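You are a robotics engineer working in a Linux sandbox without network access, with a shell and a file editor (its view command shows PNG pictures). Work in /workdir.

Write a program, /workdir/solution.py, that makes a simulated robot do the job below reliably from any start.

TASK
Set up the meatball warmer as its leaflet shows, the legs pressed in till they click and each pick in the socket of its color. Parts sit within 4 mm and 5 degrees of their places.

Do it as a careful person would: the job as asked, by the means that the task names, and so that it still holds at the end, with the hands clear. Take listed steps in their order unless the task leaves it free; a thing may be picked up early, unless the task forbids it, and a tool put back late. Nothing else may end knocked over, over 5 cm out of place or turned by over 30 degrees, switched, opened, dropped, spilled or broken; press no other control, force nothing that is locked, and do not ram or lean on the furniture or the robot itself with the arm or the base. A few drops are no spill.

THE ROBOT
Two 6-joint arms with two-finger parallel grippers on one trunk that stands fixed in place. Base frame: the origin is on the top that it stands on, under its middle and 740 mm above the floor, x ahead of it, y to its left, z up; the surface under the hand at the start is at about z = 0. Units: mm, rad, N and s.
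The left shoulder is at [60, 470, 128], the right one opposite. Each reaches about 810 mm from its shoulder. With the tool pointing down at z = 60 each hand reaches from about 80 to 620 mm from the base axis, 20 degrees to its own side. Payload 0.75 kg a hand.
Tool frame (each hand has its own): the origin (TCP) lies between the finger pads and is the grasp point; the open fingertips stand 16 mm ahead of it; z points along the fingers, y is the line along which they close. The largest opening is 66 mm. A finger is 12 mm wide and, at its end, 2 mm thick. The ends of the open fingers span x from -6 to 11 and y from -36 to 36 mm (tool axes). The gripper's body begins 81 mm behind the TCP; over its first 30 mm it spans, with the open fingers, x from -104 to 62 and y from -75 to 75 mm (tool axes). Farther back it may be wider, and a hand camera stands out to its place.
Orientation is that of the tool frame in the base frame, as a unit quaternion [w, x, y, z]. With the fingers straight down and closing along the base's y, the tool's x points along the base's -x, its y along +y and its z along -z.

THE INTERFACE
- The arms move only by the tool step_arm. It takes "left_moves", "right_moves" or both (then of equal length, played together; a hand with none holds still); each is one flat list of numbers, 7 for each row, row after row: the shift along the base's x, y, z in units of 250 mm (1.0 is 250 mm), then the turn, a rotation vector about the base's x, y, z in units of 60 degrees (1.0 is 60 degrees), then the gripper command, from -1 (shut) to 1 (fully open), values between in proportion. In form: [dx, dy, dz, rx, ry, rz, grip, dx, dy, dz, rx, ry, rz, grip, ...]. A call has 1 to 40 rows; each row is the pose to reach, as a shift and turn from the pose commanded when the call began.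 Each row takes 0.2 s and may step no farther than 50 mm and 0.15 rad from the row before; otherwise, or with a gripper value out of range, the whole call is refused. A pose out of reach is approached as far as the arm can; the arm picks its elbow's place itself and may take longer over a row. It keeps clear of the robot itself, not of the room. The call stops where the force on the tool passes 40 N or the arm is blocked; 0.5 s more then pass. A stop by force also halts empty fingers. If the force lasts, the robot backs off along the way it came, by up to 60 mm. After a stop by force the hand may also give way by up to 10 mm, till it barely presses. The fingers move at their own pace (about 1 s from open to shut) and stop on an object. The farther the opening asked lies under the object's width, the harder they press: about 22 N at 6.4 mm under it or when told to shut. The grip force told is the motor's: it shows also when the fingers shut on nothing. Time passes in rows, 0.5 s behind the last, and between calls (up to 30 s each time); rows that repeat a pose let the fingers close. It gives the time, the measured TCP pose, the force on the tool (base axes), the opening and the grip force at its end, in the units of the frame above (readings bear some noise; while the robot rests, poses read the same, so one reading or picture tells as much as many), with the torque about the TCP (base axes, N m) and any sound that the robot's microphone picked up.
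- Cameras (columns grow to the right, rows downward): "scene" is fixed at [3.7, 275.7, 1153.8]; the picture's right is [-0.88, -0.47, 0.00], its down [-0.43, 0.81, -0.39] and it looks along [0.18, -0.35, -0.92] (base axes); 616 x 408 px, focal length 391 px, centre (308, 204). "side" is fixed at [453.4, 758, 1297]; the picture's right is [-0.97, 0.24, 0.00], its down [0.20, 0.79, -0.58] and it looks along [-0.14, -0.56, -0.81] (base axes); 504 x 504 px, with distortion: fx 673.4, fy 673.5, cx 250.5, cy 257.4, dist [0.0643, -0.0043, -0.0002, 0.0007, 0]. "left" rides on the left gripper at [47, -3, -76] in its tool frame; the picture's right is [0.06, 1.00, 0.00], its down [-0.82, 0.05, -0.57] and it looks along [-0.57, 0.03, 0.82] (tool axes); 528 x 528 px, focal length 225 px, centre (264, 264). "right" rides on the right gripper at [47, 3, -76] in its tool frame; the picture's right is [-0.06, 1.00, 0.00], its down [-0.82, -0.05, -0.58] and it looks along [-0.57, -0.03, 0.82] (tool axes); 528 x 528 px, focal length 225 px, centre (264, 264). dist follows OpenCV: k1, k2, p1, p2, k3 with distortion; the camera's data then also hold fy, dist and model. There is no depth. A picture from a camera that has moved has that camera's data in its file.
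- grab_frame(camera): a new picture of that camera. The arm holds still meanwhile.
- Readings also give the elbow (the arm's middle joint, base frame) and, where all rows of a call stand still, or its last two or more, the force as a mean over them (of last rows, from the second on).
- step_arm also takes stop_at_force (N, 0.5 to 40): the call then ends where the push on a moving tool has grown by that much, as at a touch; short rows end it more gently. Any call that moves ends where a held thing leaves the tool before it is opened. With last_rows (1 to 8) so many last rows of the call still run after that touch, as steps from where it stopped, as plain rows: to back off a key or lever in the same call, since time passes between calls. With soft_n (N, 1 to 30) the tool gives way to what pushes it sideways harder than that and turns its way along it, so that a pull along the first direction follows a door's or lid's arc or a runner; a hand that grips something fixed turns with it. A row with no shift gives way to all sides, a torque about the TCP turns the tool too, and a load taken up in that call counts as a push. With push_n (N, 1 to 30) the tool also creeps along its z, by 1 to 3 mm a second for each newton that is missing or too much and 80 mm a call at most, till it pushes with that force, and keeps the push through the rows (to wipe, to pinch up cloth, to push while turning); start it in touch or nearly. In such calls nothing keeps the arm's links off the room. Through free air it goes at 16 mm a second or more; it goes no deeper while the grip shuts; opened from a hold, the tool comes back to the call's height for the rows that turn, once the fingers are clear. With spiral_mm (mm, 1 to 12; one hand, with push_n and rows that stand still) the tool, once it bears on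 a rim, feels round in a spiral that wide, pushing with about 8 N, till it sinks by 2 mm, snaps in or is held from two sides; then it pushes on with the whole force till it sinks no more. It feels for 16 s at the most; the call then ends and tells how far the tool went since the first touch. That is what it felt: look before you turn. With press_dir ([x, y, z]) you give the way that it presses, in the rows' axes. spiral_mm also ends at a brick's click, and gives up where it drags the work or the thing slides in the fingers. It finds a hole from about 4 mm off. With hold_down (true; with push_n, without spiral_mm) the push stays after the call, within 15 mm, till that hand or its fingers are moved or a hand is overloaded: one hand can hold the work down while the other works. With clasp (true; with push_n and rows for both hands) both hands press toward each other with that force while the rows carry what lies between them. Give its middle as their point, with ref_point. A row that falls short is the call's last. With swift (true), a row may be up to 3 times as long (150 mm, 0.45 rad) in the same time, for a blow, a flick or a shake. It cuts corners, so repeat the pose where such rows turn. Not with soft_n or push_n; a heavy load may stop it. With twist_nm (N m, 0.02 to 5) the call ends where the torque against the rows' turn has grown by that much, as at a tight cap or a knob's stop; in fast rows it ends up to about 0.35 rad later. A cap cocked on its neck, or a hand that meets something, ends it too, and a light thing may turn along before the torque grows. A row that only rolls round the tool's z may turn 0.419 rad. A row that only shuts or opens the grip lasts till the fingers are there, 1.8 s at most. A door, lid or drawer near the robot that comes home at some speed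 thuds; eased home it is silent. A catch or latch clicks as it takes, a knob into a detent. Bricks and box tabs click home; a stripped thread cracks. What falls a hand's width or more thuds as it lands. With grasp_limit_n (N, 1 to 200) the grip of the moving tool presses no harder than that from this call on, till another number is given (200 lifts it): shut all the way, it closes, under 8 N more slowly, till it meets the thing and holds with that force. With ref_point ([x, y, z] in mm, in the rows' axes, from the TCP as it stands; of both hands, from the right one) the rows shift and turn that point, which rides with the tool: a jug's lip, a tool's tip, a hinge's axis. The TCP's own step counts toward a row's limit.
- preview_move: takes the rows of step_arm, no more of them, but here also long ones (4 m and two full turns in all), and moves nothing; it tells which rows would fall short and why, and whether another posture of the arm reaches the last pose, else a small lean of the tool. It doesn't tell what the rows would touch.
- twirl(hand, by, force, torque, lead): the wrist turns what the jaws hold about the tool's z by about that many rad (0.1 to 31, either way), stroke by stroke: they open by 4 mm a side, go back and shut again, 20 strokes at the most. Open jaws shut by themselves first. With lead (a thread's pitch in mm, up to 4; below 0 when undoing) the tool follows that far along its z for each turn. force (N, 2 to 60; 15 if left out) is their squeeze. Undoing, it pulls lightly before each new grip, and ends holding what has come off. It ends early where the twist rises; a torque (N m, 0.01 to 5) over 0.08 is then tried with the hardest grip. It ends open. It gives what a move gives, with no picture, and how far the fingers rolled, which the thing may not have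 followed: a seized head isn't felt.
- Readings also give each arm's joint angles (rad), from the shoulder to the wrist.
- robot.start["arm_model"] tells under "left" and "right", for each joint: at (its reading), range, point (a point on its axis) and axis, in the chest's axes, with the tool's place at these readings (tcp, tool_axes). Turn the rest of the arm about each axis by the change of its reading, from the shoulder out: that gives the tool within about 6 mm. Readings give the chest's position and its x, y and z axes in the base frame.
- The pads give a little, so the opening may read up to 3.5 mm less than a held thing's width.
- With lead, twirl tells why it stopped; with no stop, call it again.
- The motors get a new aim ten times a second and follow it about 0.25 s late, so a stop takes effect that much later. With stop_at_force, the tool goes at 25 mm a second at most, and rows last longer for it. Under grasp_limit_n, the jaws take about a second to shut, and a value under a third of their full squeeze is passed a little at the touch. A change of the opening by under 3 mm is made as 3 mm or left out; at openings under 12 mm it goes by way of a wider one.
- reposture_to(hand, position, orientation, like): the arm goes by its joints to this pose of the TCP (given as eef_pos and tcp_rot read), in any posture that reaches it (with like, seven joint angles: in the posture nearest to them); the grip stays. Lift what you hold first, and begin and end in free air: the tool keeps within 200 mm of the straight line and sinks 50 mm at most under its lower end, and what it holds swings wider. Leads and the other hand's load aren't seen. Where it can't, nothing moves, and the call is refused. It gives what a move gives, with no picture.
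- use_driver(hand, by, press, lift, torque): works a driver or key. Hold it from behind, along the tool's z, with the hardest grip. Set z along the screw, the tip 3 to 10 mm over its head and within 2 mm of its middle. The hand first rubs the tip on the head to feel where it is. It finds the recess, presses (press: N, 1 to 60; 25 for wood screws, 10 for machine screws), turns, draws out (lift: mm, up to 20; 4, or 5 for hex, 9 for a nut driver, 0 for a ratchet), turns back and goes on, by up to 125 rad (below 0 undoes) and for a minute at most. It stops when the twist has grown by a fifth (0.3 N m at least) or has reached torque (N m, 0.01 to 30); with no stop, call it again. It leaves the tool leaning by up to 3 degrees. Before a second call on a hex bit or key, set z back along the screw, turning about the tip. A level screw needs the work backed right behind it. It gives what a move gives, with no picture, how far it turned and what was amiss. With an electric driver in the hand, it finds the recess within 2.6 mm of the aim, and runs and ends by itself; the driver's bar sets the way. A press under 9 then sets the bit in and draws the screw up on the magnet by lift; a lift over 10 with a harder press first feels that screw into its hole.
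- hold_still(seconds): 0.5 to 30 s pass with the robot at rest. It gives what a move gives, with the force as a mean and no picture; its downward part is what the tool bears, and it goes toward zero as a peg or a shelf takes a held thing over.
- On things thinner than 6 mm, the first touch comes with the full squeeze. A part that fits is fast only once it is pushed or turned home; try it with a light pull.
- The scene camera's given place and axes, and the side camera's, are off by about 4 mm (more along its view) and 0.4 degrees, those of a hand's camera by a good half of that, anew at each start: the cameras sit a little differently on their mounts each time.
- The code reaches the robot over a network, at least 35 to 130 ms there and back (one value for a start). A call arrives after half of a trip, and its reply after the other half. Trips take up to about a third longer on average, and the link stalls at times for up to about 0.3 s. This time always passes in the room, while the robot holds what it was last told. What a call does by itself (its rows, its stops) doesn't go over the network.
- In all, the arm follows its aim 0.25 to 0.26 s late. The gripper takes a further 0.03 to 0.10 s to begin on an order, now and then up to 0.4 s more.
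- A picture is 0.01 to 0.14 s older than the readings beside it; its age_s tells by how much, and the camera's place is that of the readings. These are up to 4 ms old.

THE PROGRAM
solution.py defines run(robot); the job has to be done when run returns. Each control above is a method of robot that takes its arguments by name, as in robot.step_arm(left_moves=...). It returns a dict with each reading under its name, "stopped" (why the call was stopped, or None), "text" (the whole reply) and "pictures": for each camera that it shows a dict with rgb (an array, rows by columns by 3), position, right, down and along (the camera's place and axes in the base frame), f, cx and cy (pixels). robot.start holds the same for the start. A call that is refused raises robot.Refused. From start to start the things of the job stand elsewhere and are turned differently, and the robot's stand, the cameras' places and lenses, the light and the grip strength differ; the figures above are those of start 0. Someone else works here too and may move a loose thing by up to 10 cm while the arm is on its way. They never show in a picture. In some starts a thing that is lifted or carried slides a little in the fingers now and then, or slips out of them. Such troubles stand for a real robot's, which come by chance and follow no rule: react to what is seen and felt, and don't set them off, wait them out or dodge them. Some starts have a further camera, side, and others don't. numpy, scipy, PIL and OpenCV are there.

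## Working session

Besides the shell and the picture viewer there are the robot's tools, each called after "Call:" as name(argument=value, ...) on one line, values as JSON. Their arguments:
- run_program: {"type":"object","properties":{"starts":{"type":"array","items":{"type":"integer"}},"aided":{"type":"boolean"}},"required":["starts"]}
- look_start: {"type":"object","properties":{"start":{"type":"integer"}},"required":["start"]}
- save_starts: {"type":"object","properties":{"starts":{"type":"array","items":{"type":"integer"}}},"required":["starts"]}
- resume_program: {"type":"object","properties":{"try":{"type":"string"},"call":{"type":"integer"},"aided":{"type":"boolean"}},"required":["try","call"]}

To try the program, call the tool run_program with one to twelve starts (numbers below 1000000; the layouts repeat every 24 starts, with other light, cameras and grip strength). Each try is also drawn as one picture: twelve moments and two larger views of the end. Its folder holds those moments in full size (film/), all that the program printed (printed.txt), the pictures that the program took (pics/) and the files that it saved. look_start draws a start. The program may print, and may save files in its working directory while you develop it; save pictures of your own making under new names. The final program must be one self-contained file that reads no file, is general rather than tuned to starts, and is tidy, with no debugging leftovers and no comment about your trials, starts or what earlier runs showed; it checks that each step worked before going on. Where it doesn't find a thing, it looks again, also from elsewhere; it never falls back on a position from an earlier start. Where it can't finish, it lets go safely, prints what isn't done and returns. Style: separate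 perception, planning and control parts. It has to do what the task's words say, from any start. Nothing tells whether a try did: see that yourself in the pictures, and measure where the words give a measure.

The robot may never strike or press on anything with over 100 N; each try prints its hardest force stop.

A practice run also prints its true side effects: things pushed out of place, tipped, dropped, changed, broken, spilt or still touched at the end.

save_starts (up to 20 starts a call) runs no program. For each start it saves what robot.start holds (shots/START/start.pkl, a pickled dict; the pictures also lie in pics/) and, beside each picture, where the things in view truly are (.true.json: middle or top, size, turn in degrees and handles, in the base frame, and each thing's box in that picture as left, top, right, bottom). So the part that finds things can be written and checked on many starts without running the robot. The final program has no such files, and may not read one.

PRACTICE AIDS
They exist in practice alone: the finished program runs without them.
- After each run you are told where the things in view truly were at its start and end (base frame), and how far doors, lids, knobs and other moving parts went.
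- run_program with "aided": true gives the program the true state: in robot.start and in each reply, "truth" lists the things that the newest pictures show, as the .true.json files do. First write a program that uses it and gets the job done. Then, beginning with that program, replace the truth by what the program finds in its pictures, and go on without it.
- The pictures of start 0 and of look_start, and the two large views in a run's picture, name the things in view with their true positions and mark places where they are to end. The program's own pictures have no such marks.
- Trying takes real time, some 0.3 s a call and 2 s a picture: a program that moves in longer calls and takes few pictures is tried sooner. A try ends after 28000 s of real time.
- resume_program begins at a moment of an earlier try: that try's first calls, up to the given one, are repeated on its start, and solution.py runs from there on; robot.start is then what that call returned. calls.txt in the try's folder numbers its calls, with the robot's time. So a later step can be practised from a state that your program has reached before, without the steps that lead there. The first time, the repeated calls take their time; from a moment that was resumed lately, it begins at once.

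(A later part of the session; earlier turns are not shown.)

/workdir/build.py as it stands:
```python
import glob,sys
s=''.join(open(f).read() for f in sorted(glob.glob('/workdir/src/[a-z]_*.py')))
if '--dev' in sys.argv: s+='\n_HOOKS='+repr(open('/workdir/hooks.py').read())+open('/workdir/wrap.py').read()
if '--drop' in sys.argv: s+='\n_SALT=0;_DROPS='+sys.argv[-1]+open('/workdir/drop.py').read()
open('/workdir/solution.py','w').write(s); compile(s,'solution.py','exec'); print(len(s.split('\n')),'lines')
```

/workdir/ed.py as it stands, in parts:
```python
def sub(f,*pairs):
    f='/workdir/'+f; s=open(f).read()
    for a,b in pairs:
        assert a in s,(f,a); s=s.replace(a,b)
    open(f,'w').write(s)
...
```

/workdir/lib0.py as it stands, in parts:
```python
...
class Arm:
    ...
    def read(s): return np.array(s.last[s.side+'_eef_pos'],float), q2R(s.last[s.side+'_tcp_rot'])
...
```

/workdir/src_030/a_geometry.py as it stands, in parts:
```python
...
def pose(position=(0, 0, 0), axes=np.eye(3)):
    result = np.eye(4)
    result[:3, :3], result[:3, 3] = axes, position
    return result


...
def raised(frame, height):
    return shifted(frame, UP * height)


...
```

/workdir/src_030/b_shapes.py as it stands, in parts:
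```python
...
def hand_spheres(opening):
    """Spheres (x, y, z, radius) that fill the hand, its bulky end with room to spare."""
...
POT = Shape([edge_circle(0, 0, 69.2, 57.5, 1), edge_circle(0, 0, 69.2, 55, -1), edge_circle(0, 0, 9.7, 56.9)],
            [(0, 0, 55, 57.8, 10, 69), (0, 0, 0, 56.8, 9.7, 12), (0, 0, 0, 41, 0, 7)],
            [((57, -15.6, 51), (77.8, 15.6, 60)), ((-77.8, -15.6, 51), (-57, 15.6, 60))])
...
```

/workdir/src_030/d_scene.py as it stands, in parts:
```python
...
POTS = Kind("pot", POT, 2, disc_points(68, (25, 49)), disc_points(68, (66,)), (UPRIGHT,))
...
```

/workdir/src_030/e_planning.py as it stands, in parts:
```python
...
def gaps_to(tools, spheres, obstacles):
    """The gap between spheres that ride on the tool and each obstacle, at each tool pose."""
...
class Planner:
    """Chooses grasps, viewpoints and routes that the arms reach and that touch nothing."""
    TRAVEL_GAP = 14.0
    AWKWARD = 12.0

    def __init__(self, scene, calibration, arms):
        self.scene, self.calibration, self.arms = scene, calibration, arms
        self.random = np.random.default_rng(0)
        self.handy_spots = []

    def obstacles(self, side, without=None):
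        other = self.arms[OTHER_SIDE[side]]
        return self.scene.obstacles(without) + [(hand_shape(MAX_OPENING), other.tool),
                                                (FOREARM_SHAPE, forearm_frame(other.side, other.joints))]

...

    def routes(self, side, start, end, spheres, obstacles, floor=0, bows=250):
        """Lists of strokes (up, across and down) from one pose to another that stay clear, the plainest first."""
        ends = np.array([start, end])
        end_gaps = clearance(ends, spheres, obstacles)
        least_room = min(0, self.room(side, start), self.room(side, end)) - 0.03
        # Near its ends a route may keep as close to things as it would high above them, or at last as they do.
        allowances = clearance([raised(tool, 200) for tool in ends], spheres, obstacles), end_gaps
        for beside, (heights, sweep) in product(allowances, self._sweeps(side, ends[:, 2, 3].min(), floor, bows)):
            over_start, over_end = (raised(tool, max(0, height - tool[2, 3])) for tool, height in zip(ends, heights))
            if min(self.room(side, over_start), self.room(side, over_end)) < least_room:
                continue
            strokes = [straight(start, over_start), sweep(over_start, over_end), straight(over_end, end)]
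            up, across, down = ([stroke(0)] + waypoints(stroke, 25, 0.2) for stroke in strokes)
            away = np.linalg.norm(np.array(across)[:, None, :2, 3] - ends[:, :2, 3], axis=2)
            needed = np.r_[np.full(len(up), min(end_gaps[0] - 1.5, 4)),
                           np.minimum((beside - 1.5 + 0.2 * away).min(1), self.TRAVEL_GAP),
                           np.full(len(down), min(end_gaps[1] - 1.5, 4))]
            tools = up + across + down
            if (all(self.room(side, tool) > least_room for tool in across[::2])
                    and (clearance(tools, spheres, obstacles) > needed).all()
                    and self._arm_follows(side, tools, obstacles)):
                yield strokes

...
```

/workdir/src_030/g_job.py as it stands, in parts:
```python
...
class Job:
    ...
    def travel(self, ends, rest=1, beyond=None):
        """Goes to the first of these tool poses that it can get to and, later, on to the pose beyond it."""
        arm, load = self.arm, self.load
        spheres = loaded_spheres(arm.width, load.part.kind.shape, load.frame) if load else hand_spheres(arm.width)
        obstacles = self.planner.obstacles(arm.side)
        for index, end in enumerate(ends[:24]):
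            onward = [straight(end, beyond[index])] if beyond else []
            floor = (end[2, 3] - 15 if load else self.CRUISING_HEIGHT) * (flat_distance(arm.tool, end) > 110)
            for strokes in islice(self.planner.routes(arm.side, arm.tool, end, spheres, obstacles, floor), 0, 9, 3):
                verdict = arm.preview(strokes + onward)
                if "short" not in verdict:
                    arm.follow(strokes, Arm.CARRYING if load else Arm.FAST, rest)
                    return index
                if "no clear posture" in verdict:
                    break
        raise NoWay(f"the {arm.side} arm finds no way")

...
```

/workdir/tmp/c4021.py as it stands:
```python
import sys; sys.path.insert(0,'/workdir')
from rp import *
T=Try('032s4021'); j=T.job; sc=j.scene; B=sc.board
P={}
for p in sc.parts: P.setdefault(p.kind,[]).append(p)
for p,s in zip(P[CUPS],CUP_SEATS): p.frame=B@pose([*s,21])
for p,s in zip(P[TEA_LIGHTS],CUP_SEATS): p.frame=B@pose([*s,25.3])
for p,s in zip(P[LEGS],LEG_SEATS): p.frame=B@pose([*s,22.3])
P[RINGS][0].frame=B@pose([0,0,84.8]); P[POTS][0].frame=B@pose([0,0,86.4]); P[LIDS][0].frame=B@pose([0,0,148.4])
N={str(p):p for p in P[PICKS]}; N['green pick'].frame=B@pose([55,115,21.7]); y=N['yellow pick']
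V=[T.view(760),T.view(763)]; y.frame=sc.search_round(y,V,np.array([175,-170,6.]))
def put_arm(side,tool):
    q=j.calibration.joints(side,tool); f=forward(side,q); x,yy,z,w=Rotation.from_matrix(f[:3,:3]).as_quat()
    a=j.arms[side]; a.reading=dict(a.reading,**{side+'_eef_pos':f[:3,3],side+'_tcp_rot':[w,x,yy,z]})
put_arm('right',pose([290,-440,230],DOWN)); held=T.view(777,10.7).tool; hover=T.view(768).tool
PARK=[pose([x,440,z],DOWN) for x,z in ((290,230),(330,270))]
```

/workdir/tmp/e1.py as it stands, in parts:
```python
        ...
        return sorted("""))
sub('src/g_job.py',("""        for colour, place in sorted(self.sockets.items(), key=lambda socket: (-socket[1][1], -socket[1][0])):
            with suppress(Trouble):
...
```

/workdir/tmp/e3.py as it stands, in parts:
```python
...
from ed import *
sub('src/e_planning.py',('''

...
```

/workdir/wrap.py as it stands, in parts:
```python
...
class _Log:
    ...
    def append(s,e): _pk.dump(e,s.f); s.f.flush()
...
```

```bash
cd /workdir; cat > tmp/e2.py <<'E'
import sys; sys.path.insert(0,'/workdir')
from ed import *
sub('src/e_planning.py',
("""    TRAVEL_GAP = 14.0
""","""    TRAVEL_GAP = 14.0
    PLUMB_GAP = 4.0      # on the way straight up or down
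"""),
("""obstacles, floor=0, bows=250):""","""obstacles, floor=0, bows=250, exit_gap=PLUMB_GAP):"""),
("""min(end_gaps[0] - 1.5, 4)),""","""min(end_gaps[0] - 1.5, exit_gap)),"""),
("""min(end_gaps[1] - 1.5, 4))]""","""min(end_gaps[1] - 1.5, self.PLUMB_GAP))]"""))
sub('src/g_job.py',
('''        """Goes to the first of these tool poses that it can get to and, later, on to the pose beyond it."""
''','''        """Goes to the first of these tool poses that it can get to and, later, on to the pose beyond it.

        Where there is no other way out of a tight spot, the hand rises with less room to spare.
        """
'''),
("""        for index, end in enumerate(ends[:24]):
""","""        for exit_gap, (index, end) in product((Planner.PLUMB_GAP, -self.LEEWAY / 3), enumerate(ends[:24])):
"""),
("""            for strokes in islice(self.planner.routes(arm.side, arm.tool, end, spheres, obstacles, floor), 0, 9, 3):
""","""            routes = self.planner.routes(arm.side, arm.tool, end, spheres, obstacles, floor, exit_gap=exit_gap)
            for strokes in islice(routes, 0, 9, 3):
"""))
E
python3 tmp/e2.py; cat > tmp/a9.py <<'E'
exec(open('/workdir/tmp/c4021.py').read())
pot=P[POTS][0]; S=hand_spheres(23); f0=pot.frame
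for name,d in (('pot x-1',pose([-1,0,0])),('pot x-2 y+1',pose([-2,1,0])),('x-4',pose([-4,0,0]))):
    pot.frame=f0@d; O=j.planner.obstacles('left'); s=raised(hover,19); t=time.time()
    g=gaps_to([raised(s,h) for h in range(0,100,5)],S,O); k=g.min(1).argmin()
    print(name,'tightest',round(g.min(),1),'is pot',O[k][0] is POT,[[len(list(islice(j.planner.routes('left',s,e,S,O,110,exit_gap=x),9))) for e in PARK] for x in (4,-2)],round(time.time()-t,1))
E
python3 tmp/a9.py
```

```text
pot x-1 tightest 4.5 is pot True [[9, 9], [9, 9]] 1.5
pot x-2 y+1 tightest 5.0 is pot True [[9, 9], [9, 9]] 1.5
x-4 tightest 3.4 is pot True [[0, 0], [9, 9]] 12.8
```

```bash
cd /workdir; python3 build.py; awk 'length>120' solution.py | wc -l; python3 -c "import solution"; diff solution.py solution_030.py | grep -c '^[<>]'; rm -rf src_033; cp -r src src_033; cp solution.py solution_033.py
```

```text
2076 lines
0
17
```

Call:
run_program(starts=[4021,4045,4046,4033,4036,4040,4048,4051], aided=false)

```text
start 4021: the program ran to its end; ended at 1472 s after 996 calls; force stops 0; side effects: none; picture: runs/033_start4021/film.png
truly, at the start (base frame, mm): candle cup middle [139.0, -268.0, 7.0], turned -39.0 degrees; tea light middle [402.0, -424.0, 21.0], turned -168.0 degrees; candle cup middle [309.0, -440.0, 17.0], turned 90.0 degrees; tea light middle [463.0, -430.0, 21.0], turned 122.0 degrees; pot ring middle [163.0, 291.0, 12.0], turned 82.0 degrees; small pot middle [368.0, 391.0, 43.0], turned -97.0 degrees; pot lid middle [314.0, 180.0, 31.0], turned 90.0 degrees; green pick middle [274.0, -322.0, 16.0], turned -101.0 degrees; white pick middle [314.0, -322.0, 16.0], turned -101.0 degrees; red pick middle [354.0, -322.0, 16.0], turned -101.0 degrees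; orange pick middle [394.0, -322.0, 16.0], turned -101.0 degrees; blue pick middle [434.0, -322.0, 16.0], turned -101.0 degrees; yellow pick middle [474.0, -322.0, 16.0], turned -101.0 degrees; leg middle [219.0, -255.0, 46.0], turned 90.0 degrees; leg middle [219.0, -310.0, 46.0], turned 90.0 degrees; leg middle [219.0, -365.0, 46.0], turned 90.0 degrees
truly, at the end (base frame, mm): candle cup middle [342.0, -22.0, 28.0], turned -21.0 degrees; tea light middle [343.0, -75.0, 36.0], turned -117.0 degrees; candle cup middle [343.0, -76.0, 28.0], turned 139.0 degrees; tea light middle [343.0, -21.0, 36.0], turned 179.0 degrees; pot ring middle [342.0, -49.0, 90.0], turned -90.0 degrees; small pot middle [333.0, -50.0, 122.0], turned -180.0 degrees; pot lid middle [333.0, -51.0, 170.0], turned 155.0 degrees; green pick middle [388.0, 65.0, 84.0], turned 90.0 degrees; white pick middle [391.0, -167.0, 83.0], turned -90.0 degrees; red pick middle [277.0, 67.0, 83.0], turned 89.0 degrees; orange pick middle [337.0, -166.0, 83.0], turned -91.0 degrees; blue pick middle [278.0, -167.0, 83.0], turned -91.0 degrees; yellow pick middle [336.0, 66.0, 83.0], turned 90.0 degrees; leg middle [301.0, 7.0, 58.0], turned 106.0 degrees; leg middle [400.0, -50.0, 58.0], turned 76.0 degrees; leg middle [301.0, -107.0, 58.0], turned 120.0 degrees
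Trying again, as the tea light has been moved.
The warmer is set up.

start 4045: the program ran to its end; ended at 1433 s after 978 calls; force stops 0; side effects: none; picture: runs/033_start4045/film.png
truly, at the start (base frame, mm): candle cup middle [139.0, -268.0, 7.0], turned -39.0 degrees; tea light middle [402.0, -424.0, 21.0], turned -168.0 degrees; candle cup middle [309.0, -440.0, 17.0], turned 90.0 degrees; tea light middle [463.0, -430.0, 21.0], turned 122.0 degrees; pot ring middle [163.0, 291.0, 12.0], turned 82.0 degrees; small pot middle [368.0, 391.0, 43.0], turned -97.0 degrees; pot lid middle [314.0, 180.0, 31.0], turned 90.0 degrees; green pick middle [274.0, -322.0, 16.0], turned -101.0 degrees; white pick middle [314.0, -322.0, 16.0], turned -101.0 degrees; red pick middle [354.0, -322.0, 16.0], turned -101.0 degrees; orange pick middle [394.0, -322.0, 16.0], turned -101.0 degrees; blue pick middle [434.0, -322.0, 16.0], turned -101.0 degrees; yellow pick middle [474.0, -322.0, 16.0], turned -101.0 degrees; leg middle [219.0, -255.0, 46.0], turned 90.0 degrees; leg middle [219.0, -310.0, 46.0], turned 90.0 degrees; leg middle [219.0, -365.0, 46.0], turned 90.0 degrees
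truly, at the end (base frame, mm): candle cup middle [342.0, -22.0, 28.0], turned -25.0 degrees; tea light middle [341.0, -77.0, 36.0], turned -115.0 degrees; candle cup middle [342.0, -76.0, 28.0], turned 143.0 degrees; tea light middle [341.0, -21.0, 36.0], turned 173.0 degrees; pot ring middle [342.0, -51.0, 90.0], turned -90.0 degrees; small pot middle [334.0, -50.0, 122.0], turned 179.0 degrees; pot lid middle [334.0, -52.0, 170.0], turned 151.0 degrees; green pick middle [388.0, 67.0, 84.0], turned 90.0 degrees; white pick middle [390.0, -164.0, 84.0], turned -91.0 degrees; red pick middle [281.0, 63.0, 83.0], turned 90.0 degrees; orange pick middle [334.0, -162.0, 83.0], turned -91.0 degrees; blue pick middle [281.0, -166.0, 83.0], turned -92.0 degrees; yellow pick middle [336.0, 66.0, 83.0], turned 90.0 degrees; leg middle [301.0, 7.0, 58.0], turned 133.0 degrees; leg middle [301.0, -107.0, 58.0], turned 104.0 degrees; leg middle [400.0, -50.0, 58.0], turned 58.0 degrees
The warmer is set up.

start 4046: the program ran to its end; ended at 1536 s after 1009 calls; force stops 0; side effects: none; picture: runs/033_start4046/film.png
truly, at the start (base frame, mm): candle cup middle [188.0, -524.0, 17.0], turned -151.0 degrees; tea light middle [373.0, -523.0, 21.0], turned -95.0 degrees; candle cup middle [302.0, -532.0, 16.0], turned 91.0 degrees; tea light middle [430.0, -527.0, 21.0], turned 171.0 degrees; pot ring middle [209.0, 287.0, 15.0], turned 15.0 degrees; small pot middle [393.0, 276.0, 45.0], turned -76.0 degrees; pot lid middle [301.0, 150.0, 31.0], turned 104.0 degrees; green pick middle [268.0, -370.0, 16.0], turned -105.0 degrees; white pick middle [308.0, -370.0, 16.0], turned -105.0 degrees; red pick middle [348.0, -371.0, 16.0], turned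 -105.0 degrees; orange pick middle [388.0, -372.0, 16.0], turned -105.0 degrees; blue pick middle [428.0, -373.0, 16.0], turned -105.0 degrees; yellow pick middle [468.0, -373.0, 16.0], turned -105.0 degrees; leg middle [214.0, -301.0, 46.0], turned 89.0 degrees; leg middle [213.0, -356.0, 46.0], turned 89.0 degrees; leg middle [212.0, -411.0, 46.0], turned 89.0 degrees
truly, at the end (base frame, mm): candle cup middle [342.0, -72.0, 28.0], turned -30.0 degrees; tea light middle [343.0, -72.0, 36.0], turned -21.0 degrees; candle cup middle [343.0, -127.0, 28.0], turned -154.0 degrees; tea light middle [343.0, -127.0, 36.0], turned -126.0 degrees; pot ring middle [331.0, -93.0, 90.0], turned 30.0 degrees; small pot middle [335.0, -100.0, 122.0], turned -179.0 degrees; pot lid middle [335.0, -100.0, 170.0], turned 152.0 degrees; green pick middle [391.0, 17.0, 83.0], turned 89.0 degrees; white pick middle [391.0, -216.0, 83.0], turned -90.0 degrees; red pick middle [277.0, 17.0, 83.0], turned 90.0 degrees; orange pick middle [336.0, -216.0, 83.0], turned -90.0 degrees; blue pick middle [278.0, -217.0, 83.0], turned -90.0 degrees; yellow pick middle [335.0, 17.0, 83.0], turned 90.0 degrees; leg middle [400.0, -100.0, 58.0], turned 83.0 degrees; leg middle [301.0, -43.0, 58.0], turned 88.0 degrees; leg middle [301.0, -157.0, 58.0], turned -122.0 degrees
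The warmer is set up.

start 4033: the program ran to its end; ended at 1429 s after 952 calls; force stops 0; side effects: none; picture: runs/033_start4033/film.png
truly, at the start (base frame, mm): candle cup middle [215.0, -489.0, 14.0], turned 105.0 degrees; tea light middle [384.0, -440.0, 21.0], turned 90.0 degrees; candle cup middle [309.0, -440.0, 17.0], turned 90.0 degrees; tea light middle [456.0, -440.0, 21.0], turned 90.0 degrees; pot ring middle [233.0, 342.0, 15.0], turned -82.0 degrees; small pot middle [402.0, 338.0, 45.0], turned -82.0 degrees; pot lid middle [298.0, 222.0, 31.0], turned 98.0 degrees; green pick middle [274.0, -323.0, 16.0], turned -103.0 degrees; white pick middle [314.0, -323.0, 16.0], turned -103.0 degrees; red pick middle [354.0, -323.0, 16.0], turned -103.0 degrees; orange pick middle [394.0, -323.0, 16.0], turned -103.0 degrees; blue pick middle [434.0, -323.0, 16.0], turned -103.0 degrees; yellow pick middle [474.0, -323.0, 16.0], turned -103.0 degrees; leg middle [219.0, -255.0, 46.0], turned 90.0 degrees; leg middle [219.0, -310.0, 46.0], turned 90.0 degrees; leg middle [219.0, -365.0, 46.0], turned 90.0 degrees
truly, at the end (base frame, mm): candle cup middle [342.0, -76.0, 28.0], turned -156.0 degrees; tea light middle [342.0, -76.0, 36.0], turned 148.0 degrees; candle cup middle [342.0, -24.0, 28.0], turned -168.0 degrees; tea light middle [343.0, -23.0, 36.0], turned 170.0 degrees; pot ring middle [330.0, -57.0, 90.0], turned 150.0 degrees; small pot middle [334.0, -51.0, 122.0], turned 179.0 degrees; pot lid middle [334.0, -52.0, 170.0], turned 158.0 degrees; green pick middle [390.0, 68.0, 83.0], turned 90.0 degrees; white pick middle [387.0, -163.0, 83.0], turned -90.0 degrees; red pick middle [282.0, 66.0, 83.0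], turned 90.0 degrees; orange pick middle [336.0, -165.0, 84.0], turned -91.0 degrees; blue pick middle [280.0, -167.0, 84.0], turned -89.0 degrees; yellow pick middle [336.0, 66.0, 83.0], turned 90.0 degrees; leg middle [400.0, -50.0, 58.0], turned 77.0 degrees; leg middle [301.0, -107.0, 58.0], turned 99.0 degrees; leg middle [301.0, 7.0, 58.0], turned 135.0 degrees
The warmer is set up.

start 4036: the program ran to its end; ended at 1510 s after 968 calls; force stops 0; side effects: none; picture: runs/033_start4036/film.png
truly, at the start (base frame, mm): candle cup middle [191.0, -435.0, 15.0], turned 168.0 degrees; tea light middle [367.0, -389.0, 21.0], turned 11.0 degrees; candle cup middle [305.0, -389.0, 17.0], turned 89.0 degrees; tea light middle [452.0, -391.0, 21.0], turned 89.0 degrees; pot ring middle [241.0, 437.0, 13.0], turned 38.0 degrees; small pot middle [434.0, 330.0, 45.0], turned -90.0 degrees; pot lid middle [314.0, 230.0, 31.0], turned 90.0 degrees; green pick middle [271.0, -271.0, 16.0], turned -104.0 degrees; white pick middle [311.0, -272.0, 16.0], turned -104.0 degrees; red pick middle [351.0, -272.0, 16.0], turned -104.0 degrees; orange pick middle [391.0, -273.0, 16.0], turned -104.0 degrees; blue pick middle [431.0, -274.0, 16.0], turned -104.0 degrees; yellow pick middle [471.0, -274.0, 16.0], turned -104.0 degrees; leg middle [217.0, -203.0, 46.0], turned 89.0 degrees; leg middle [217.0, -258.0, 46.0], turned 89.0 degrees; leg middle [216.0, -313.0, 46.0], turned 89.0 degrees
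truly, at the end (base frame, mm): candle cup middle [343.0, 27.0, 28.0], turned 46.0 degrees; tea light middle [343.0, -28.0, 36.0], turned 75.0 degrees; candle cup middle [343.0, -27.0, 28.0], turned 137.0 degrees; tea light middle [343.0, 27.0, 36.0], turned 137.0 degrees; pot ring middle [342.0, 1.0, 90.0], turned -90.0 degrees; small pot middle [334.0, 1.0, 122.0], turned 180.0 degrees; pot lid middle [334.0, 0.0, 170.0], turned 154.0 degrees; green pick middle [392.0, 114.0, 83.0], turned 90.0 degrees; white pick middle [391.0, -114.0, 83.0], turned -92.0 degrees; red pick middle [280.0, 114.0, 84.0], turned 90.0 degrees; orange pick middle [334.0, -116.0, 84.0], turned -90.0 degrees; blue pick middle [279.0, -116.0, 84.0], turned -91.0 degrees; yellow pick middle [336.0, 117.0, 83.0], turned 89.0 degrees; leg middle [301.0, 57.0, 58.0], turned 89.0 degrees; leg middle [400.0, 0.0, 58.0], turned 13.0 degrees; leg middle [301.0, -57.0, 58.0], turned 30.0 degrees
The warmer is set up.

start 4040: the program ran to its end; ended at 1476 s after 977 calls; force stops 0; side effects: none; picture: runs/033_start4040/film.png
truly, at the start (base frame, mm): candle cup middle [144.0, -249.0, 7.0], turned 62.0 degrees; tea light middle [374.0, -423.0, 21.0], turned 163.0 degrees; candle cup middle [303.0, -405.0, 17.0], turned 91.0 degrees; tea light middle [479.0, -422.0, 21.0], turned -116.0 degrees; pot ring middle [250.0, 434.0, 15.0], turned -20.0 degrees; small pot middle [419.0, 351.0, 45.0], turned -93.0 degrees; pot lid middle [295.0, 257.0, 31.0], turned 87.0 degrees; green pick middle [265.0, -288.0, 16.0], turned -99.0 degrees; white pick middle [305.0, -287.0, 16.0], turned -99.0 degrees; red pick middle [345.0, -286.0, 16.0], turned -99.0 degrees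; orange pick middle [385.0, -285.0, 16.0], turned -99.0 degrees; blue pick middle [425.0, -284.0, 16.0], turned -99.0 degrees; yellow pick middle [465.0, -283.0, 16.0], turned -99.0 degrees; leg middle [209.0, -222.0, 46.0], turned 91.0 degrees; leg middle [210.0, -277.0, 46.0], turned 91.0 degrees; leg middle [212.0, -332.0, 46.0], turned 91.0 degrees
truly, at the end (base frame, mm): candle cup middle [342.0, 28.0, 28.0], turned 4.0 degrees; tea light middle [342.0, -27.0, 36.0], turned -139.0 degrees; candle cup middle [343.0, -27.0, 28.0], turned 136.0 degrees; tea light middle [343.0, 28.0, 36.0], turned -58.0 degrees; pot ring middle [330.0, 8.0, 90.0], turned 30.0 degrees; small pot middle [333.0, 1.0, 122.0], turned 180.0 degrees; pot lid middle [333.0, 0.0, 170.0], turned 139.0 degrees; green pick middle [390.0, 117.0, 83.0], turned 89.0 degrees; white pick middle [387.0, -113.0, 83.0], turned -90.0 degrees; red pick middle [278.0, 117.0, 84.0], turned 89.0 degrees; orange pick middle [335.0, -117.0, 84.0], turned -91.0 degrees; blue pick middle [280.0, -116.0, 84.0], turned -90.0 degrees; yellow pick middle [334.0, 118.0, 83.0], turned 89.0 degrees; leg middle [400.0, 0.0, 58.0], turned 82.0 degrees; leg middle [301.0, -57.0, 58.0], turned 14.0 degrees; leg middle [301.0, 57.0, 58.0], turned 64.0 degrees
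The warmer is set up.

start 4048: the program ran to its end; ended at 1448 s after 939 calls; force stops 0; side effects: none; picture: runs/033_start4048/film.png
truly, at the start (base frame, mm): candle cup middle [134.0, -300.0, 7.0], turned -63.0 degrees; tea light middle [384.0, -440.0, 21.0], turned 90.0 degrees; candle cup middle [309.0, -440.0, 17.0], turned 90.0 degrees; tea light middle [448.0, -447.0, 21.0], turned 129.0 degrees; pot ring middle [271.0, 392.0, 13.0], turned -16.0 degrees; small pot middle [423.0, 278.0, 45.0], turned -92.0 degrees; pot lid middle [300.0, 181.0, 31.0], turned 88.0 degrees; green pick middle [274.0, -322.0, 16.0], turned -101.0 degrees; white pick middle [314.0, -322.0, 16.0], turned -101.0 degrees; red pick middle [354.0, -322.0, 16.0], turned -101.0 degrees; orange pick middle [394.0, -322.0, 16.0], turned -101.0 degrees; blue pick middle [434.0, -322.0, 16.0], turned -101.0 degrees; yellow pick middle [474.0, -322.0, 16.0], turned -101.0 degrees; leg middle [219.0, -255.0, 46.0], turned 90.0 degrees; leg middle [219.0, -310.0, 46.0], turned 90.0 degrees; leg middle [219.0, -365.0, 46.0], turned 90.0 degrees
truly, at the end (base frame, mm): candle cup middle [343.0, -22.0, 28.0], turned 24.0 degrees; tea light middle [343.0, -76.0, 36.0], turned 162.0 degrees; candle cup middle [342.0, -76.0, 28.0], turned 145.0 degrees; tea light middle [343.0, -21.0, 36.0], turned -143.0 degrees; pot ring middle [330.0, -43.0, 90.0], turned 30.0 degrees; small pot middle [334.0, -50.0, 122.0], turned -180.0 degrees; pot lid middle [335.0, -49.0, 170.0], turned 149.0 degrees; green pick middle [390.0, 68.0, 83.0], turned 90.0 degrees; white pick middle [389.0, -168.0, 83.0], turned -90.0 degrees; red pick middle [280.0, 68.0, 83.0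], turned 91.0 degrees; orange pick middle [334.0, -168.0, 83.0], turned -90.0 degrees; blue pick middle [278.0, -167.0, 83.0], turned -91.0 degrees; yellow pick middle [336.0, 66.0, 84.0], turned 90.0 degrees; leg middle [301.0, 7.0, 58.0], turned 138.0 degrees; leg middle [301.0, -107.0, 58.0], turned 99.0 degrees; leg middle [400.0, -50.0, 58.0], turned 103.0 degrees
The warmer is set up.

start 4051: the program ran to its end; ended at 1460 s after 979 calls; force stops 0; side effects: none; picture: runs/033_start4051/film.png
truly, at the start (base frame, mm): candle cup middle [241.0, -440.0, 14.0], turned -114.0 degrees; tea light middle [384.0, -390.0, 21.0], turned 90.0 degrees; candle cup middle [309.0, -390.0, 17.0], turned 90.0 degrees; tea light middle [447.0, -427.0, 21.0], turned -88.0 degrees; pot ring middle [245.0, 425.0, 15.0], turned 146.0 degrees; small pot middle [442.0, 416.0, 45.0], turned -122.0 degrees; pot lid middle [303.0, 235.0, 31.0], turned 88.0 degrees; green pick middle [274.0, -272.0, 16.0], turned -102.0 degrees; white pick middle [314.0, -272.0, 16.0], turned -102.0 degrees; red pick middle [354.0, -272.0, 16.0], turned -102.0 degrees; orange pick middle [394.0, -272.0, 16.0], turned -102.0 degrees; blue pick middle [434.0, -272.0, 16.0], turned -102.0 degrees; yellow pick middle [474.0, -272.0, 16.0], turned -102.0 degrees; leg middle [219.0, -205.0, 46.0], turned 90.0 degrees; leg middle [219.0, -260.0, 46.0], turned 90.0 degrees; leg middle [219.0, -315.0, 46.0], turned 90.0 degrees
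truly, at the end (base frame, mm): candle cup middle [342.0, -27.0, 28.0], turned 37.0 degrees; tea light middle [342.0, 27.0, 36.0], turned -147.0 degrees; candle cup middle [342.0, 28.0, 28.0], turned 115.0 degrees; tea light middle [342.0, -26.0, 36.0], turned -18.0 degrees; pot ring middle [330.0, -6.0, 90.0], turned 150.0 degrees; small pot middle [334.0, 2.0, 122.0], turned 180.0 degrees; pot lid middle [333.0, 1.0, 170.0], turned 143.0 degrees; green pick middle [390.0, 118.0, 83.0], turned 90.0 degrees; white pick middle [391.0, -116.0, 83.0], turned -90.0 degrees; red pick middle [277.0, 117.0, 83.0], turned 90.0 degrees; orange pick middle [333.0, -112.0, 83.0], turned -90.0 degrees; blue pick middle [281.0, -117.0, 83.0], turned -90.0 degrees; yellow pick middle [334.0, 118.0, 83.0], turned 90.0 degrees; leg middle [400.0, 0.0, 58.0], turned 90.0 degrees; leg middle [301.0, -57.0, 58.0], turned 25.0 degrees; leg middle [301.0, 57.0, 58.0], turned 59.0 degrees
The warmer is set up.
```

Call:
run_program(starts=[4049,4050,4053,4055,4058,4062,4066,4071], aided=false)

```text
start 4049: the program ran to its end; ended at 1439 s after 976 calls; force stops 0; side effects: none; picture: runs/034_start4049/film.png
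truly, at the start (base frame, mm): candle cup middle [134.0, -247.0, 7.0], turned -88.0 degrees; tea light middle [392.0, -425.0, 21.0], turned 150.0 degrees; candle cup middle [306.0, -412.0, 17.0], turned 2.0 degrees; tea light middle [456.0, -390.0, 21.0], turned 90.0 degrees; pot ring middle [260.0, 401.0, 15.0], turned -149.0 degrees; small pot middle [434.0, 330.0, 45.0], turned -90.0 degrees; pot lid middle [314.0, 230.0, 31.0], turned 90.0 degrees; green pick middle [274.0, -273.0, 16.0], turned -101.0 degrees; white pick middle [314.0, -273.0, 16.0], turned -101.0 degrees; red pick middle [354.0, -273.0, 16.0], turned -101.0 degrees; orange pick middle [394.0, -273.0, 16.0], turned -101.0 degrees; blue pick middle [434.0, -273.0, 16.0], turned -101.0 degrees; yellow pick middle [474.0, -273.0, 16.0], turned -101.0 degrees; leg middle [219.0, -205.0, 46.0], turned 90.0 degrees; leg middle [219.0, -260.0, 46.0], turned 90.0 degrees; leg middle [219.0, -315.0, 46.0], turned 90.0 degrees
truly, at the end (base frame, mm): candle cup middle [342.0, -26.0, 28.0], turned -164.0 degrees; tea light middle [343.0, -25.0, 36.0], turned -164.0 degrees; candle cup middle [341.0, 28.0, 28.0], turned 123.0 degrees; tea light middle [341.0, 29.0, 36.0], turned 132.0 degrees; pot ring middle [330.0, -7.0, 90.0], turned 150.0 degrees; small pot middle [334.0, 1.0, 122.0], turned -180.0 degrees; pot lid middle [334.0, 0.0, 170.0], turned 147.0 degrees; green pick middle [387.0, 116.0, 84.0], turned 89.0 degrees; white pick middle [390.0, -117.0, 83.0], turned -90.0 degrees; red pick middle [280.0, 112.0, 83.0], turned 89.0 degrees; orange pick middle [333.0, -113.0, 83.0], turned -90.0 degrees; blue pick middle [279.0, -117.0, 83.0], turned -91.0 degrees; yellow pick middle [336.0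, 116.0, 83.0], turned 90.0 degrees; leg middle [301.0, 57.0, 58.0], turned 106.0 degrees; leg middle [301.0, -57.0, 58.0], turned 31.0 degrees; leg middle [400.0, 0.0, 58.0], turned 27.0 degrees
The warmer is set up.

start 4050: the program ran to its end; ended at 1671 s after 1095 calls; force stops 0; side effects: none; picture: runs/034_start4050/film.png
truly, at the start (base frame, mm): candle cup middle [206.0, -452.0, 17.0], turned 102.0 degrees; tea light middle [384.0, -440.0, 21.0], turned 90.0 degrees; candle cup middle [309.0, -440.0, 17.0], turned 90.0 degrees; tea light middle [454.0, -431.0, 21.0], turned -86.0 degrees; pot ring middle [116.0, 279.0, 11.0], turned 74.0 degrees; small pot middle [410.0, 357.0, 45.0], turned -10.0 degrees; pot lid middle [295.0, 199.0, 31.0], turned -150.0 degrees; green pick middle [274.0, -322.0, 16.0], turned -104.0 degrees; white pick middle [314.0, -322.0, 16.0], turned -104.0 degrees; red pick middle [354.0, -322.0, 16.0], turned -104.0 degrees; orange pick middle [394.0, -322.0, 16.0], turned -104.0 degrees; blue pick middle [434.0, -322.0, 16.0], turned -104.0 degrees; yellow pick middle [474.0, -322.0, 16.0], turned -104.0 degrees; leg middle [219.0, -255.0, 46.0], turned 90.0 degrees; leg middle [219.0, -310.0, 46.0], turned 90.0 degrees; leg middle [219.0, -365.0, 46.0], turned 90.0 degrees
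truly, at the end (base frame, mm): candle cup middle [343.0, -76.0, 28.0], turned 163.0 degrees; tea light middle [343.0, -75.0, 36.0], turned 159.0 degrees; candle cup middle [342.0, -23.0, 28.0], turned 180.0 degrees; tea light middle [342.0, -23.0, 36.0], turned -39.0 degrees; pot ring middle [330.0, -57.0, 90.0], turned 150.0 degrees; small pot middle [334.0, -50.0, 122.0], turned 0.0 degrees; pot lid middle [335.0, -50.0, 170.0], turned -89.0 degrees; green pick middle [388.0, 66.0, 84.0], turned 90.0 degrees; white pick middle [390.0, -164.0, 84.0], turned -90.0 degrees; red pick middle [282.0, 66.0, 83.0], turned 90.0 degrees; orange pick middle [333.0, -165.0, 84.0], turned -91.0 degrees; blue pick middle [281.0, -167.0, 83.0], turned -90.0 degrees; yellow pick middle [334.0, 68.0, 83.0], turned 90.0 degrees; leg middle [301.0, 7.0, 58.0], turned 99.0 degrees; leg middle [301.0, -107.0, 58.0], turned 109.0 degrees; leg middle [400.0, -50.0, 58.0], turned 45.0 degrees
Trying again, as the left arm was stopped (stopped in row 6 (left hand): the held thing left the tool; the commanded pose is now the measured one).
The warmer is set up.

start 4053: the program ran to its end; ended at 1425 s after 956 calls; force stops 0; side effects: none; picture: runs/034_start4053/film.png
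truly, at the start (base frame, mm): candle cup middle [171.0, -232.0, 13.0], turned 2.0 degrees; tea light middle [375.0, -474.0, 21.0], turned -169.0 degrees; candle cup middle [309.0, -485.0, 15.0], turned -77.0 degrees; tea light middle [487.0, -447.0, 21.0], turned 64.0 degrees; pot ring middle [158.0, 307.0, 13.0], turned 0.0 degrees; small pot middle [387.0, 366.0, 45.0], turned -35.0 degrees; pot lid middle [300.0, 183.0, 31.0], turned 89.0 degrees; green pick middle [274.0, -322.0, 16.0], turned -104.0 degrees; white pick middle [314.0, -322.0, 16.0], turned -104.0 degrees; red pick middle [354.0, -322.0, 16.0], turned -104.0 degrees; orange pick middle [394.0, -322.0, 16.0], turned -104.0 degrees; blue pick middle [434.0, -322.0, 16.0], turned -104.0 degrees; yellow pick middle [474.0, -322.0, 16.0], turned -104.0 degrees; leg middle [219.0, -255.0, 46.0], turned 90.0 degrees; leg middle [219.0, -310.0, 46.0], turned 90.0 degrees; leg middle [219.0, -365.0, 46.0], turned 90.0 degrees
truly, at the end (base frame, mm): candle cup middle [343.0, -76.0, 28.0], turned -90.0 degrees; tea light middle [342.0, -76.0, 36.0], turned -90.0 degrees; candle cup middle [343.0, -23.0, 28.0], turned 58.0 degrees; tea light middle [343.0, -23.0, 36.0], turned 120.0 degrees; pot ring middle [331.0, -57.0, 90.0], turned 150.0 degrees; small pot middle [334.0, -49.0, 122.0], turned 0.0 degrees; pot lid middle [335.0, -49.0, 170.0], turned 165.0 degrees; green pick middle [392.0, 66.0, 83.0], turned 92.0 degrees; white pick middle [391.0, -167.0, 83.0], turned -90.0 degrees; red pick middle [281.0, 64.0, 84.0], turned 89.0 degrees; orange pick middle [335.0, -167.0, 83.0], turned -91.0 degrees; blue pick middle [279.0, -168.0, 83.0], turned -90.0 degrees; yellow pick middle [334.0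, 68.0, 83.0], turned 90.0 degrees; leg middle [301.0, 7.0, 58.0], turned 150.0 degrees; leg middle [301.0, -107.0, 58.0], turned 104.0 degrees; leg middle [400.0, -50.0, 58.0], turned 60.0 degrees
The warmer is set up.

start 4055: the program ran to its end; ended at 1412 s after 980 calls; force stops 0; side effects: none; picture: runs/034_start4055/film.png
truly, at the start (base frame, mm): candle cup middle [249.0, -459.0, 17.0], turned 4.0 degrees; tea light middle [369.0, -460.0, 21.0], turned -112.0 degrees; candle cup middle [309.0, -440.0, 17.0], turned 90.0 degrees; tea light middle [479.0, -487.0, 18.0], turned 29.0 degrees; pot ring middle [262.0, 329.0, 15.0], turned -91.0 degrees; small pot middle [445.0, 383.0, 45.0], turned -20.0 degrees; pot lid middle [308.0, 200.0, 31.0], turned 89.0 degrees; green pick middle [274.0, -323.0, 16.0], turned -104.0 degrees; white pick middle [314.0, -323.0, 16.0], turned -104.0 degrees; red pick middle [354.0, -323.0, 16.0], turned -104.0 degrees; orange pick middle [394.0, -323.0, 16.0], turned -104.0 degrees; blue pick middle [434.0, -323.0, 16.0], turned -104.0 degrees; yellow pick middle [474.0, -323.0, 16.0], turned -104.0 degrees; leg middle [219.0, -255.0, 46.0], turned 90.0 degrees; leg middle [219.0, -310.0, 46.0], turned 90.0 degrees; leg middle [219.0, -365.0, 46.0], turned 90.0 degrees
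truly, at the end (base frame, mm): candle cup middle [342.0, -77.0, 28.0], turned 65.0 degrees; tea light middle [343.0, -78.0, 36.0], turned -55.0 degrees; candle cup middle [341.0, -23.0, 28.0], turned -166.0 degrees; tea light middle [340.0, -23.0, 36.0], turned 125.0 degrees; pot ring middle [331.0, -57.0, 90.0], turned 150.0 degrees; small pot middle [335.0, -51.0, 122.0], turned 0.0 degrees; pot lid middle [335.0, -50.0, 170.0], turned 164.0 degrees; green pick middle [391.0, 63.0, 83.0], turned 90.0 degrees; white pick middle [392.0, -166.0, 83.0], turned -90.0 degrees; red pick middle [280.0, 68.0, 83.0], turned 89.0 degrees; orange pick middle [332.0, -167.0, 83.0], turned -91.0 degrees; blue pick middle [279.0, -166.0, 84.0], turned -90.0 degrees; yellow pick middle [334.0, 68.0, 83.0], turned 90.0 degrees; leg middle [301.0, 7.0, 58.0], turned 135.0 degrees; leg middle [400.0, -50.0, 58.0], turned 75.0 degrees; leg middle [301.0, -107.0, 58.0], turned 120.0 degrees
The warmer is set up.

start 4058: the program ran to its end; ended at 1481 s after 1003 calls; force stops 0; side effects: none; picture: runs/034_start4058/film.png
truly, at the start (base frame, mm): candle cup middle [236.0, -487.0, 15.0], turned 35.0 degrees; tea light middle [384.0, -440.0, 21.0], turned 90.0 degrees; candle cup middle [309.0, -440.0, 17.0], turned 90.0 degrees; tea light middle [487.0, -464.0, 21.0], turned 150.0 degrees; pot ring middle [254.0, 391.0, 13.0], turned -46.0 degrees; small pot middle [434.0, 280.0, 45.0], turned -90.0 degrees; pot lid middle [314.0, 180.0, 31.0], turned 90.0 degrees; green pick middle [274.0, -322.0, 16.0], turned -102.0 degrees; white pick middle [314.0, -322.0, 16.0], turned -102.0 degrees; red pick middle [354.0, -322.0, 16.0], turned -102.0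 degrees; orange pick middle [394.0, -322.0, 16.0], turned -102.0 degrees; blue pick middle [434.0, -322.0, 16.0], turned -102.0 degrees; yellow pick middle [474.0, -322.0, 16.0], turned -102.0 degrees; leg middle [219.0, -255.0, 46.0], turned 90.0 degrees; leg middle [219.0, -310.0, 46.0], turned 90.0 degrees; leg middle [219.0, -365.0, 46.0], turned 90.0 degrees
truly, at the end (base frame, mm): candle cup middle [342.0, -76.0, 28.0], turned 140.0 degrees; tea light middle [342.0, -23.0, 36.0], turned 146.0 degrees; candle cup middle [342.0, -22.0, 28.0], turned -179.0 degrees; tea light middle [342.0, -76.0, 36.0], turned -146.0 degrees; pot ring middle [330.0, -44.0, 90.0], turned 30.0 degrees; small pot middle [333.0, -50.0, 122.0], turned -180.0 degrees; pot lid middle [334.0, -51.0, 170.0], turned 161.0 degrees; green pick middle [389.0, 68.0, 83.0], turned 90.0 degrees; white pick middle [387.0, -165.0, 84.0], turned -90.0 degrees; red pick middle [281.0, 67.0, 83.0], turned 94.0 degrees; orange pick middle [336.0, -164.0, 84.0], turned -90.0 degrees; blue pick middle [281.0, -163.0, 83.0], turned -90.0 degrees; yellow pick middle [336.0, 64.0, 84.0], turned 90.0 degrees; leg middle [301.0, 7.0, 58.0], turned 136.0 degrees; leg middle [400.0, -50.0, 58.0], turned 79.0 degrees; leg middle [301.0, -107.0, 58.0], turned 119.0 degrees
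The warmer is set up.

start 4062: the program ran to its end; ended at 1479 s after 1051 calls; force stops 0; side effects: none; picture: runs/034_start4062/film.png
truly, at the start (base frame, mm): candle cup middle [128.0, -359.0, 7.0], turned 95.0 degrees; tea light middle [384.0, -440.0, 21.0], turned 90.0 degrees; candle cup middle [309.0, -440.0, 17.0], turned 90.0 degrees; tea light middle [481.0, -435.0, 21.0], turned -142.0 degrees; pot ring middle [229.0, 375.0, 15.0], turned 164.0 degrees; small pot middle [418.0, 306.0, 45.0], turned -88.0 degrees; pot lid middle [301.0, 203.0, 31.0], turned 92.0 degrees; green pick middle [274.0, -323.0, 16.0], turned -101.0 degrees; white pick middle [314.0, -323.0, 16.0], turned -101.0 degrees; red pick middle [354.0, -323.0, 16.0], turned -101.0 degrees; orange pick middle [394.0, -323.0, 16.0], turned -101.0 degrees; blue pick middle [434.0, -323.0, 16.0], turned -101.0 degrees; yellow pick middle [474.0, -323.0, 16.0], turned -101.0 degrees; leg middle [219.0, -255.0, 46.0], turned 90.0 degrees; leg middle [219.0, -310.0, 46.0], turned 90.0 degrees; leg middle [219.0, -365.0, 46.0], turned 90.0 degrees
truly, at the end (base frame, mm): candle cup middle [342.0, -76.0, 28.0], turned 103.0 degrees; tea light middle [342.0, -75.0, 36.0], turned 141.0 degrees; candle cup middle [342.0, -22.0, 28.0], turned -166.0 degrees; tea light middle [342.0, -21.0, 36.0], turned -81.0 degrees; pot ring middle [330.0, -57.0, 90.0], turned 150.0 degrees; small pot middle [334.0, -51.0, 122.0], turned 178.0 degrees; pot lid middle [334.0, -51.0, 170.0], turned 136.0 degrees; green pick middle [389.0, 62.0, 83.0], turned 92.0 degrees; white pick middle [387.0, -163.0, 83.0], turned -90.0 degrees; red pick middle [279.0, 62.0, 83.0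], turned 89.0 degrees; orange pick middle [335.0, -167.0, 84.0], turned -90.0 degrees; blue pick middle [279.0, -166.0, 84.0], turned -90.0 degrees; yellow pick middle [337.0, 66.0, 83.0], turned 91.0 degrees; leg middle [400.0, -50.0, 58.0], turned 81.0 degrees; leg middle [301.0, -107.0, 58.0], turned 101.0 degrees; leg middle [301.0, 7.0, 58.0], turned 162.0 degrees
The warmer is set up.

start 4066: the program ran to its end; ended at 1441 s after 982 calls; force stops 0; side effects: none; picture: runs/034_start4066/film.png
truly, at the start (base frame, mm): candle cup middle [141.0, -317.0, 7.0], turned -138.0 degrees; tea light middle [384.0, -440.0, 21.0], turned 90.0 degrees; candle cup middle [309.0, -440.0, 17.0], turned 90.0 degrees; tea light middle [479.0, -439.0, 21.0], turned 21.0 degrees; pot ring middle [256.0, 369.0, 15.0], turned -159.0 degrees; small pot middle [434.0, 280.0, 45.0], turned -90.0 degrees; pot lid middle [314.0, 180.0, 31.0], turned 90.0 degrees; green pick middle [274.0, -322.0, 16.0], turned -101.0 degrees; white pick middle [314.0, -322.0, 16.0], turned -101.0 degrees; red pick middle [354.0, -322.0, 16.0], turned -101.0 degrees; orange pick middle [394.0, -322.0, 16.0], turned -101.0 degrees; blue pick middle [434.0, -322.0, 16.0], turned -101.0 degrees; yellow pick middle [474.0, -322.0, 16.0], turned -101.0 degrees; leg middle [219.0, -255.0, 46.0], turned 90.0 degrees; leg middle [219.0, -310.0, 46.0], turned 90.0 degrees; leg middle [219.0, -365.0, 46.0], turned 90.0 degrees
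truly, at the end (base frame, mm): candle cup middle [342.0, -22.0, 28.0], turned -46.0 degrees; tea light middle [342.0, -76.0, 36.0], turned 165.0 degrees; candle cup middle [343.0, -76.0, 28.0], turned 149.0 degrees; tea light middle [341.0, -22.0, 36.0], turned 78.0 degrees; pot ring middle [341.0, -49.0, 90.0], turned -90.0 degrees; small pot middle [332.0, -50.0, 122.0], turned 178.0 degrees; pot lid middle [332.0, -50.0, 170.0], turned 160.0 degrees; green pick middle [391.0, 67.0, 83.0], turned 90.0 degrees; white pick middle [391.0, -164.0, 84.0], turned -90.0 degrees; red pick middle [279.0, 68.0, 83.0], turned 90.0 degrees; orange pick middle [337.0, -164.0, 83.0], turned -91.0 degrees; blue pick middle [277.0, -167.0, 83.0], turned -90.0 degrees; yellow pick middle [335.0, 66.0, 84.0], turned 90.0 degrees; leg middle [301.0, 7.0, 58.0], turned 133.0 degrees; leg middle [301.0, -107.0, 58.0], turned 101.0 degrees; leg middle [400.0, -50.0, 58.0], turned 58.0 degrees
The warmer is set up.

start 4071: the program ran to its end; ended at 1539 s after 1000 calls; force stops 0; side effects: none; picture: runs/034_start4071/film.png
truly, at the start (base frame, mm): candle cup middle [135.0, -274.0, 7.0], turned 41.0 degrees; tea light middle [402.0, -486.0, 18.0], turned 85.0 degrees; candle cup middle [327.0, -454.0, 17.0], turned -63.0 degrees; tea light middle [473.0, -463.0, 21.0], turned 20.0 degrees; pot ring middle [180.0, 339.0, 13.0], turned 1.0 degrees; small pot middle [419.0, 272.0, 45.0], turned -89.0 degrees; pot lid middle [300.0, 171.0, 31.0], turned 91.0 degrees; green pick middle [274.0, -322.0, 16.0], turned -100.0 degrees; white pick middle [314.0, -322.0, 16.0], turned -100.0 degrees; red pick middle [354.0, -322.0, 16.0], turned -100.0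 degrees; orange pick middle [394.0, -322.0, 16.0], turned -100.0 degrees; blue pick middle [434.0, -322.0, 16.0], turned -100.0 degrees; yellow pick middle [474.0, -322.0, 16.0], turned -100.0 degrees; leg middle [219.0, -255.0, 46.0], turned 90.0 degrees; leg middle [219.0, -310.0, 46.0], turned 90.0 degrees; leg middle [219.0, -365.0, 46.0], turned 90.0 degrees
truly, at the end (base frame, mm): candle cup middle [342.0, -24.0, 28.0], turned 17.0 degrees; tea light middle [343.0, -76.0, 36.0], turned 70.0 degrees; candle cup middle [342.0, -76.0, 28.0], turned -3.0 degrees; tea light middle [343.0, -23.0, 36.0], turned 114.0 degrees; pot ring middle [331.0, -57.0, 90.0], turned 150.0 degrees; small pot middle [334.0, -49.0, 122.0], turned -179.0 degrees; pot lid middle [334.0, -49.0, 170.0], turned 165.0 degrees; green pick middle [392.0, 64.0, 83.0], turned 90.0 degrees; white pick middle [390.0, -168.0, 83.0], turned -90.0 degrees; red pick middle [281.0, 63.0, 83.0], turned 92.0 degrees; orange pick middle [335.0, -163.0, 84.0], turned -90.0 degrees; blue pick middle [279.0, -166.0, 84.0], turned -91.0 degrees; yellow pick middle [337.0, 65.0, 83.0], turned 90.0 degrees; leg middle [400.0, -50.0, 58.0], turned 75.0 degrees; leg middle [301.0, -107.0, 58.0], turned 103.0 degrees; leg middle [301.0, 7.0, 58.0], turned 115.0 degrees
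The warmer is set up.
```

```bash
cd /workdir; cmp solution.py runs/034_start4050/solution.py && echo "final file = tried file"; python3 - <<'E'
import glob,cv2,numpy as np,os
r='runs/034_start4050'
G=[(int(l.split()[0]),float(l.split()[1])) for l in open(r+'/calls.txt') if 'grab_frame' in l]
P=sorted((p for p in glob.glob(r+'/pics/*.png') if '/000_' not in p),key=lambda p:int(os.path.basename(p).split('_')[0]))
L=[(g,p) for g,p in zip(G,P) if 'left' in p and 500<g[1]<1080]
print(len(L)); ims=[]
for g,p in L[:54]:
    im=cv2.resize(cv2.imread(p)[40:400,84:444],(160,160),interpolation=cv2.INTER_AREA); cv2.putText(im,'%d'%g[1],(3,14),0,0.5,(0,255,255),1); ims.append(im)
ims+=[np.zeros_like(ims[0])]*(-len(ims)%9)
cv2.imwrite('tmp/m.png',np.vstack([np.hstack(ims[i:i+9]) for i in range(0,len(ims),9)]))
E
```

```text
final file = tried file
32
```

View /workdir/tmp/m.png

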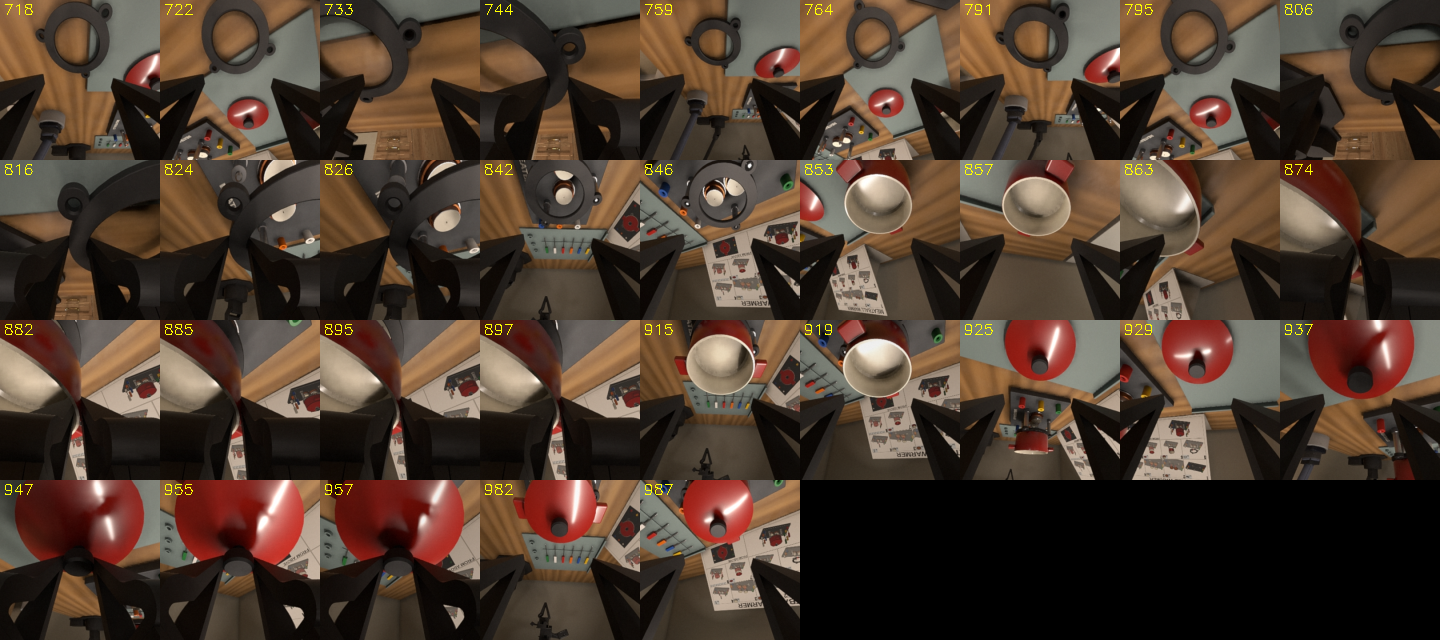

